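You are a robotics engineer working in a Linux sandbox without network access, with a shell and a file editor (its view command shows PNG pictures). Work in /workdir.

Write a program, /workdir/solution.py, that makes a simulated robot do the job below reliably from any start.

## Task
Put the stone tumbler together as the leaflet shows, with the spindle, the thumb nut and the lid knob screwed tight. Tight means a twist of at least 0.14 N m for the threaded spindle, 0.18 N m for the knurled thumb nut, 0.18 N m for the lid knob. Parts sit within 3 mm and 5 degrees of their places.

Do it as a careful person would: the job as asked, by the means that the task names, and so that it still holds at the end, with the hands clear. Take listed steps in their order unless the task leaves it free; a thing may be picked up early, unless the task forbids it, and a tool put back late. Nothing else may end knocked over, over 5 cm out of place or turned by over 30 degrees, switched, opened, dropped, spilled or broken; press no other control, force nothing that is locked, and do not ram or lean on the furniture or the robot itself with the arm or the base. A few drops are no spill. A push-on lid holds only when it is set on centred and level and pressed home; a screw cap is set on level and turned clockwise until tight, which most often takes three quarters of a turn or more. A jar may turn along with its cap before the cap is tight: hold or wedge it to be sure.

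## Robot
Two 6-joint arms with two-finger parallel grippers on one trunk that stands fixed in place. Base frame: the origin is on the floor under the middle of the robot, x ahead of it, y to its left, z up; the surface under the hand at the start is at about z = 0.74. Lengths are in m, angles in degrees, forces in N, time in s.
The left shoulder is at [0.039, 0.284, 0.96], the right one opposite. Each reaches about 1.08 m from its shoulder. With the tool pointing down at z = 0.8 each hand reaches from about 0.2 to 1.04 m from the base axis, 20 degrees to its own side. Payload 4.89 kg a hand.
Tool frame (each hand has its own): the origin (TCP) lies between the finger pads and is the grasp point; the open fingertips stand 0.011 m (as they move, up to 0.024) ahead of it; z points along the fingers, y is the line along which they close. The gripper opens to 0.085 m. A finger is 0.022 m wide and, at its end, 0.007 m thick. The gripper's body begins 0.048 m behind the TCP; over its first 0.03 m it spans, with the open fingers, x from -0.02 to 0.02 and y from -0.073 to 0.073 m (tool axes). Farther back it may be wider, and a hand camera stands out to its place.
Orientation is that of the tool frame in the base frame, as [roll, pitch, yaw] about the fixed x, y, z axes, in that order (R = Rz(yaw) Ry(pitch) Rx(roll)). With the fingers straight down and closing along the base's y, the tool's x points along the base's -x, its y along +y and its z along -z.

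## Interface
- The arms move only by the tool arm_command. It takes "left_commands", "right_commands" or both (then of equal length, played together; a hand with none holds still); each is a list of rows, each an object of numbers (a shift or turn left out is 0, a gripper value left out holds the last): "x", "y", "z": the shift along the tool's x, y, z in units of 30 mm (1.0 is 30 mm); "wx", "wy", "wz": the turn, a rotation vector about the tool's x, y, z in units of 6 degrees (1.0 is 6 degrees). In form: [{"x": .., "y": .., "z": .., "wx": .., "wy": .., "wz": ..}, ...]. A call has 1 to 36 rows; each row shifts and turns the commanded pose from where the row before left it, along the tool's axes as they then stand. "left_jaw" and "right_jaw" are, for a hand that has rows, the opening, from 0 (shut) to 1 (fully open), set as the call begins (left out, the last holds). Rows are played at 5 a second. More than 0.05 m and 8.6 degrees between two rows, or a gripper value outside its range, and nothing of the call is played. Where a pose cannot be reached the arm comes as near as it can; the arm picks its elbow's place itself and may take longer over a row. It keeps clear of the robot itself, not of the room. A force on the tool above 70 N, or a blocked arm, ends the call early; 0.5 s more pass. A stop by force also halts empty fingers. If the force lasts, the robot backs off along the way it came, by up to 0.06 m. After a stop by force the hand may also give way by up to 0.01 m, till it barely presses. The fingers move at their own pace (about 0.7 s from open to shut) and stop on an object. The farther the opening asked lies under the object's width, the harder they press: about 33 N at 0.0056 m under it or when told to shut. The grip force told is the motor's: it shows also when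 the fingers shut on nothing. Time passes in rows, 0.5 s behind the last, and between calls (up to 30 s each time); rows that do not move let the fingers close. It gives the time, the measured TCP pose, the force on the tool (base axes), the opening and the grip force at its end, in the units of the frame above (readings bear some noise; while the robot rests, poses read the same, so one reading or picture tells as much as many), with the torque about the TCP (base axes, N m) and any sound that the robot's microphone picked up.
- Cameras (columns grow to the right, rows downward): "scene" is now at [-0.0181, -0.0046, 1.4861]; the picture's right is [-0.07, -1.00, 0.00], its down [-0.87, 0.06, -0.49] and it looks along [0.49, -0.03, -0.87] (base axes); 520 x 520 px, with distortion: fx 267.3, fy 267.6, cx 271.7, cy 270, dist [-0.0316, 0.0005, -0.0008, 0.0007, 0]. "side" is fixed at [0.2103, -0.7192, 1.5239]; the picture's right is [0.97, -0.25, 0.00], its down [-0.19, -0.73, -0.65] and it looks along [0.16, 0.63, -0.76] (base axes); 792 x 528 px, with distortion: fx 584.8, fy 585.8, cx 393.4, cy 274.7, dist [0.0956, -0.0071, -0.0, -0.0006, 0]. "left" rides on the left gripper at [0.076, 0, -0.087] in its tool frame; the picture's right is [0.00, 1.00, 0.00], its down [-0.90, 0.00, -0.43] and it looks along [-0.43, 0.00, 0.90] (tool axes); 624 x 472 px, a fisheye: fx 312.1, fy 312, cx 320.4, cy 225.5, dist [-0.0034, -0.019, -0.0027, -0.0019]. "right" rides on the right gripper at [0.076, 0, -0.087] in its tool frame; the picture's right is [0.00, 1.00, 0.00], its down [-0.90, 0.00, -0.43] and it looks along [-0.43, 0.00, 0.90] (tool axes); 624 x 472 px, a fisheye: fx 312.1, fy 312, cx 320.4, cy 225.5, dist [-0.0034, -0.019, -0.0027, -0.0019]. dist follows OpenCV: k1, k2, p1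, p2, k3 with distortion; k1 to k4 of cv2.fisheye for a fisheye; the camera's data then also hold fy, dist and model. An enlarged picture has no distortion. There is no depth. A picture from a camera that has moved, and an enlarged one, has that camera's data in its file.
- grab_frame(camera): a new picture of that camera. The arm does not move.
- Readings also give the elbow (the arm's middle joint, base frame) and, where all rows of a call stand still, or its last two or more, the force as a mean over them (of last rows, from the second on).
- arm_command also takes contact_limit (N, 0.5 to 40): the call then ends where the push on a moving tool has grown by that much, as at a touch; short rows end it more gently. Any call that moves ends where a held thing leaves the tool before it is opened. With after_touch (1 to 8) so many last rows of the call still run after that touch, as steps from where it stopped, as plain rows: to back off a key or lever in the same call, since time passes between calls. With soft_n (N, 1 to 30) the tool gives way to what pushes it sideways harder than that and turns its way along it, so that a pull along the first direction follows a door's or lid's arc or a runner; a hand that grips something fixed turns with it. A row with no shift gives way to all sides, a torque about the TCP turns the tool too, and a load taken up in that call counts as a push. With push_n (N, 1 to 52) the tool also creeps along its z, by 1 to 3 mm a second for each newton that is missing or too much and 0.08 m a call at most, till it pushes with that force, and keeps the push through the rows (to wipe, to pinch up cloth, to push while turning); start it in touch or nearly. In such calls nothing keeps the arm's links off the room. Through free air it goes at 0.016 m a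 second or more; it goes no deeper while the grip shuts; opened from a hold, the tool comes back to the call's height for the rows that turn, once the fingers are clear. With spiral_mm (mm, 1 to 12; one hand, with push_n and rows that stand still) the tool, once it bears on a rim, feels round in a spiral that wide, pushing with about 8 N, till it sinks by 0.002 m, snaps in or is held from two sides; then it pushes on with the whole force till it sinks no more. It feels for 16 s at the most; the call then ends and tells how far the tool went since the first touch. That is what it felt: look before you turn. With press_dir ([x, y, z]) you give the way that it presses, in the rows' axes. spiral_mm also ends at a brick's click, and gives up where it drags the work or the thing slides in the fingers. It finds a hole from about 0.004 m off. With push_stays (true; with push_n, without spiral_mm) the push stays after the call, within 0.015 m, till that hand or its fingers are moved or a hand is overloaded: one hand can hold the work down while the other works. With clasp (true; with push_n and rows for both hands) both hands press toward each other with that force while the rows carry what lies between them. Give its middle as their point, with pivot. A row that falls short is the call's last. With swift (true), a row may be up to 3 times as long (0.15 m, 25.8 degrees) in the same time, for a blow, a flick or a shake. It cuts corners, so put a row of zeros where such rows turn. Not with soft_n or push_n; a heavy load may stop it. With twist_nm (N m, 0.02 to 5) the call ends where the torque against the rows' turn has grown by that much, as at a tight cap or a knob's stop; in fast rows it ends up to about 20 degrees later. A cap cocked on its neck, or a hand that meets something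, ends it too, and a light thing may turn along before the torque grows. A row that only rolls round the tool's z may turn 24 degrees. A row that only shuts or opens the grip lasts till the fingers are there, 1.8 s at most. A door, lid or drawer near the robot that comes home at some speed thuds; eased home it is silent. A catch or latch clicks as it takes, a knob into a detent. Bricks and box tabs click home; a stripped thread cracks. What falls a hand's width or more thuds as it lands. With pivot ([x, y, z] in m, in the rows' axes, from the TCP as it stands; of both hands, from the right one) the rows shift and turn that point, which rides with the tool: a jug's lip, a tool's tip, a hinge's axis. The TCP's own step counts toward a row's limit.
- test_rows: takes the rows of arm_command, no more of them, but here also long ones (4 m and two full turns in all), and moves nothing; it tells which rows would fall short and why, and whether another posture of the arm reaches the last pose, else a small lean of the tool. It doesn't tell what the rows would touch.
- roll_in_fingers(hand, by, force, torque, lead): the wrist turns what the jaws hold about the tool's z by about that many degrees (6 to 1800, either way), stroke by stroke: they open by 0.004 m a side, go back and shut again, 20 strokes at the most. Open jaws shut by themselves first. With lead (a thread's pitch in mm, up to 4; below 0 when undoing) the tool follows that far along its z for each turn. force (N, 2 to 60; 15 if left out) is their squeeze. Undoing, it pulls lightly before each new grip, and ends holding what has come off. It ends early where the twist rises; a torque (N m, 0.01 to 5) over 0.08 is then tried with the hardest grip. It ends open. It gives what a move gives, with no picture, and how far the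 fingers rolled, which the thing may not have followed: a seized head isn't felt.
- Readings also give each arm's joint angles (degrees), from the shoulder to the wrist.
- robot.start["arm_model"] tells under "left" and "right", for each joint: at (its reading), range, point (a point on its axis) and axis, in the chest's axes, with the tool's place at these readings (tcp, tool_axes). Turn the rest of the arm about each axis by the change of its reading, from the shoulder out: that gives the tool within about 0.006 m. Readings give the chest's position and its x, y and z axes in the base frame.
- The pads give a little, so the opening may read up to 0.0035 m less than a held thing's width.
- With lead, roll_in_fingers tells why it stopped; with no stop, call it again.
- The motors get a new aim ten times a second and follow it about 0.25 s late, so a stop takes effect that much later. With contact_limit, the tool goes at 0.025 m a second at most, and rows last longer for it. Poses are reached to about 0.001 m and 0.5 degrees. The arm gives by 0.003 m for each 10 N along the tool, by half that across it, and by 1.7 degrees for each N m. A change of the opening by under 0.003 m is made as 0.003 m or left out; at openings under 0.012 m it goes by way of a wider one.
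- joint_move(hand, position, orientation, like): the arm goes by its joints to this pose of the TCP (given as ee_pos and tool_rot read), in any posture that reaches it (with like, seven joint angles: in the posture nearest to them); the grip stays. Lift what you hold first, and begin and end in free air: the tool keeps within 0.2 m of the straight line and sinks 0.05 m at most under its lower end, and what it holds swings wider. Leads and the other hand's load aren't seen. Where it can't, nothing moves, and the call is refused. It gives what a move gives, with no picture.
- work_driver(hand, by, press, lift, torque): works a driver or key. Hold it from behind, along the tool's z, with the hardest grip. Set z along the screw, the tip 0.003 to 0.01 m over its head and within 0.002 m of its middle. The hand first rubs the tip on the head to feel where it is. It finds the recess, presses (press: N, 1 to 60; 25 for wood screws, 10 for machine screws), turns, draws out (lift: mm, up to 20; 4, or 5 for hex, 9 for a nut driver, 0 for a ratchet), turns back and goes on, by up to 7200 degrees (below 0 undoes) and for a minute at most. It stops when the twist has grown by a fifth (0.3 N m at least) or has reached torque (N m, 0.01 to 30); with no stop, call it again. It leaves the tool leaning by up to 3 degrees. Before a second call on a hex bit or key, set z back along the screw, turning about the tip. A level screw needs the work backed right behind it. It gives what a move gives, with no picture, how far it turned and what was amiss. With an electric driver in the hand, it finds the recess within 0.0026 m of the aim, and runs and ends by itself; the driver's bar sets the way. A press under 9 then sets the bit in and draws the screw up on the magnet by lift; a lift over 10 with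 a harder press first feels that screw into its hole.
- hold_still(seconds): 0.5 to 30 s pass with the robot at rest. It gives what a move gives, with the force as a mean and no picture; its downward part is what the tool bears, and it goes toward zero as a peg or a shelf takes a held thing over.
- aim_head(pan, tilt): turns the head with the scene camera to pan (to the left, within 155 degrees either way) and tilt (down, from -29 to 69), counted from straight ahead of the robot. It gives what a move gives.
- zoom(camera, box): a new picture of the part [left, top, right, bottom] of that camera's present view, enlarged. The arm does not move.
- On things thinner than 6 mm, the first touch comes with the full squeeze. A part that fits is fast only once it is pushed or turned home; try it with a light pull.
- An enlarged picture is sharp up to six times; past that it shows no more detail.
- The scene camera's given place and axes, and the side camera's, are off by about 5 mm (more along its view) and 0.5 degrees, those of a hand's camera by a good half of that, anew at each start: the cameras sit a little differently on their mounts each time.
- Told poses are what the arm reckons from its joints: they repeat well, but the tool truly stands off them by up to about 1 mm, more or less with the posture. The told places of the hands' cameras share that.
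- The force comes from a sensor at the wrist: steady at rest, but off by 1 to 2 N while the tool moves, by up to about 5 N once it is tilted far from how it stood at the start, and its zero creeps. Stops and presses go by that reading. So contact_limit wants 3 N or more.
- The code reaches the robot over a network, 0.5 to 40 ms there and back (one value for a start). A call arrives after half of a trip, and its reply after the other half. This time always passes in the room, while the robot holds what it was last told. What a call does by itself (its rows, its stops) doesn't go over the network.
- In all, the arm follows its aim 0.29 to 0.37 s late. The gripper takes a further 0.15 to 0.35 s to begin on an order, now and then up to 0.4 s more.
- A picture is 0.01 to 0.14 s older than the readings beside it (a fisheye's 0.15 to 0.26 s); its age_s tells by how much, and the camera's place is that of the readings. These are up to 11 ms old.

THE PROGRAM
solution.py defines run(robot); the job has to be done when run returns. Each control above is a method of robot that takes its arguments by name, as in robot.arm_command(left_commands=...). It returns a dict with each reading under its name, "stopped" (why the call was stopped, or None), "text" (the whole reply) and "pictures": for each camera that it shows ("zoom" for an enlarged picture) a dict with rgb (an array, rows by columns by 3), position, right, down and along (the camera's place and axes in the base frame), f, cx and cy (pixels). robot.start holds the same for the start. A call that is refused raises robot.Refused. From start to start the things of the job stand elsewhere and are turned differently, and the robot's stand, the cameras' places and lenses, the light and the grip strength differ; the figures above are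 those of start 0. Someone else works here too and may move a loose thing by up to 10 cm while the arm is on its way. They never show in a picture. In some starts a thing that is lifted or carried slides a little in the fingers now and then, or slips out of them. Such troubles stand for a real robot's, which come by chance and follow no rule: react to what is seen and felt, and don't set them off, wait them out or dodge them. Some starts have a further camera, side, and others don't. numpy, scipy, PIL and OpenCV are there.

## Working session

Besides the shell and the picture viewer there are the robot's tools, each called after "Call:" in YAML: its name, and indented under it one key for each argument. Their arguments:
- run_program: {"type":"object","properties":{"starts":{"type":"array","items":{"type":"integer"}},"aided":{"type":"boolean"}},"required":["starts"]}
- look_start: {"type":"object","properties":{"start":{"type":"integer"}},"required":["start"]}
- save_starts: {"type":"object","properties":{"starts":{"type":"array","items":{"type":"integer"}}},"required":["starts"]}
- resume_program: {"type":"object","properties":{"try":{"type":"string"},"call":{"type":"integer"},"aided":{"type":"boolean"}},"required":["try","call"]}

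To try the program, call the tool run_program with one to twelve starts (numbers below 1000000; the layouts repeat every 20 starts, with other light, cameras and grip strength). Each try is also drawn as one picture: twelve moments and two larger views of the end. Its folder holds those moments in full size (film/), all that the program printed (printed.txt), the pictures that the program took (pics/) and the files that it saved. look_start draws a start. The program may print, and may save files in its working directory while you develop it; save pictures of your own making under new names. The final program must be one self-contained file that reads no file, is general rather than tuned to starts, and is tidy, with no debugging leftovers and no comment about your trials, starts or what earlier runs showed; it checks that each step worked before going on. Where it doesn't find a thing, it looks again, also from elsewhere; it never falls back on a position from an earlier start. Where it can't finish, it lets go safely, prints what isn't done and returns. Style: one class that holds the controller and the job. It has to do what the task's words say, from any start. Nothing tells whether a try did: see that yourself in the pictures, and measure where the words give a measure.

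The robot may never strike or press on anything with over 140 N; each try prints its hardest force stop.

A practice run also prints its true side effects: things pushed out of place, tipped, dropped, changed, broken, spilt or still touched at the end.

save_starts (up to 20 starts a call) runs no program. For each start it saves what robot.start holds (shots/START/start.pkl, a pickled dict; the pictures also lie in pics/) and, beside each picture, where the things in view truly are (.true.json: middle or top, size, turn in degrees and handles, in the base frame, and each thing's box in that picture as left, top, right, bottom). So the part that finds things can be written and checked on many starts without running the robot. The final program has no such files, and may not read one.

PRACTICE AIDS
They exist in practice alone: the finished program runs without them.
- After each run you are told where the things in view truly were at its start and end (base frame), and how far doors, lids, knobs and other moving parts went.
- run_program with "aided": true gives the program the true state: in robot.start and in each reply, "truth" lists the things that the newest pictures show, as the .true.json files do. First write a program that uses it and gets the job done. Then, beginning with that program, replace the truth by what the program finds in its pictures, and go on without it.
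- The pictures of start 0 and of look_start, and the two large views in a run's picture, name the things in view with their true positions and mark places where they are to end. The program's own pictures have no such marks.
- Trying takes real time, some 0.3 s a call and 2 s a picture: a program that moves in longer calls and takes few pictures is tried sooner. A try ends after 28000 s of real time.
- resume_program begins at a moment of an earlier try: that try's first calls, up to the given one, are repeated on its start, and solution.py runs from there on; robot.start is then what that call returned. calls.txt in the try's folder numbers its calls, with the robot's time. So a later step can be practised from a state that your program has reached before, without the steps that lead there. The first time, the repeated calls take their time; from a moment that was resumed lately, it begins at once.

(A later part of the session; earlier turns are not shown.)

```bash
cd /workdir; for r in $(ls runs | cut -d_ -f1 | sort -u); do d=$(ls -d runs/${r}_* | head -1); echo "$r n=$(ls -d runs/${r}_* | wc -l) lines=$(wc -l < $d/solution.py) truth=$(grep -c truth $d/solution.py) $d"; done; echo; for d in runs/001_*; do cat $d/solution.py | head -40; head -c 600 $d/printed.txt; done; echo; for d in runs/027_* runs/035_*; do echo "$d: $(tail -1 $d/printed.txt | cut -c1-110)"; done
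```

```text
002 n=1 lines=13 truth=0 runs/002_start0
003 n=1 lines=103 truth=4 runs/003_start0
004 n=1 lines=96 truth=4 runs/004_start0
005 n=1 lines=104 truth=4 runs/005_start0
006 n=1 lines=98 truth=5 runs/006_start0
007 n=1 lines=121 truth=6 runs/007_start0
008 n=1 lines=99 truth=6 runs/008_start0
009 n=1 lines=102 truth=6 runs/009_start0
010 n=1 lines=128 truth=6 runs/010_start0
011 n=1 lines=106 truth=6 runs/011_start0
012 n=1 lines=133 truth=6 runs/012_start0
013 n=1 lines=100 truth=7 runs/013_start0
014 n=1 lines=163 truth=6 runs/014_start0
015 n=2 lines=212 truth=5 runs/015_start1
016 n=8 lines=213 truth=5 runs/016_start0
017 n=1 lines=931 truth=8 runs/017_start3
018 n=4 lines=934 truth=8 runs/018_start1
019 n=1 lines=961 truth=8 runs/019_start1
020 n=8 lines=1005 truth=8 runs/020_start0
021 n=12 lines=1103 truth=8 runs/021_start0
022 n=10 lines=1112 truth=8 runs/022_start16
023 n=12 lines=1112 truth=8 runs/023_start17
024 n=1 lines=1139 truth=8 runs/024_start8
025 n=10 lines=1145 truth=8 runs/025_start60
026 n=1 lines=1156 truth=8 runs/026_start8
027 n=12 lines=1073 truth=0 runs/027_start100
028 n=1 lines=1161 truth=8 runs/028_start101
029 n=12 lines=1161 truth=8 runs/029_start72
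030 n=10 lines=1205 truth=8 runs/030_start68
031 n=1 lines=1207 truth=8 runs/031_start86
032 n=1 lines=1207 truth=8 runs/032_start74
033 n=1 lines=1210 truth=8 runs/033_start75
034 n=1 lines=1210 truth=8 runs/034_start82
035 n=12 lines=1116 truth=0 runs/035_start112
036 n=1 lines=1227 truth=8 runs/036_start119
038 n=1 lines=1227 truth=8 runs/038_start119
039 n=10 lines=1227 truth=8 runs/039_start112
040 n=1 lines=1232 truth=8 runs/040_start91
041 n=1 lines=1231 truth=8 runs/041_start91
042 n=12 lines=1137 truth=0 runs/042_start124


runs/027_start100: The tumbler is put together.
runs/027_start101: The tumbler is put together.
runs/027_start102: The tumbler is put together.
runs/027_start103: The tumbler is put together.
runs/027_start104: The tumbler is put together.
runs/027_start105: The tumbler is put together.
runs/027_start106: The tumbler is put together.
runs/027_start107: The tumbler is put together.
runs/027_start108: The tumbler is put together.
runs/027_start109: The tumbler is put together.
runs/027_start110: The tumbler is put together.
runs/027_start111: The tumbler is put together.
runs/035_start112: Not done: spindle, bowl, washer, thumb nut, lid, lid knob.
runs/035_start113: The tumbler is put together.
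runs/035_start114: The tumbler is put together.
runs/035_start115: The tumbler is put together.
runs/035_start116: The tumbler is put together.
runs/035_start117: The tumbler is put together.
runs/035_start118: The tumbler is put together.
runs/035_start119: Not done: spring, deck, spindle, bowl, washer, thumb nut, lid, lid knob.
runs/035_start120: The tumbler is put together.
runs/035_start121: The tumbler is put together.
runs/035_start122: The tumbler is put together.
runs/035_start123: The tumbler is put together.cat: 'runs/001_*/solution.py': No such file or directory
head: cannot open 'runs/001_*/printed.txt' for reading: No such file or directory
```

```bash
cd /workdir; cat runs/002_start0/solution.py
```

```text
import pickle
def run(robot):
    print({k:v for k,v in robot.start.items() if k!='pictures'})
    print([m for m in dir(robot) if not m.startswith('_')])
    r=robot.zoom(camera='scene',box=[175,110,325,230])
    print(r['text']); print({k:{a:b for a,b in v.items() if a!='rgb'} for k,v in r['pictures'].items()})
    robot.zoom(camera='right',box=[270,190,600,430])
    robot.zoom(camera='left',box=[40,200,340,440])
    robot.zoom(camera='side',box=[285,110,480,240])
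    robot.zoom(camera='side',box=[335,190,470,310])
    robot.zoom(camera='side',box=[340,280,610,500])
    r=robot.grab_frame(camera='left')
    print(r.keys(), r['text'])
```

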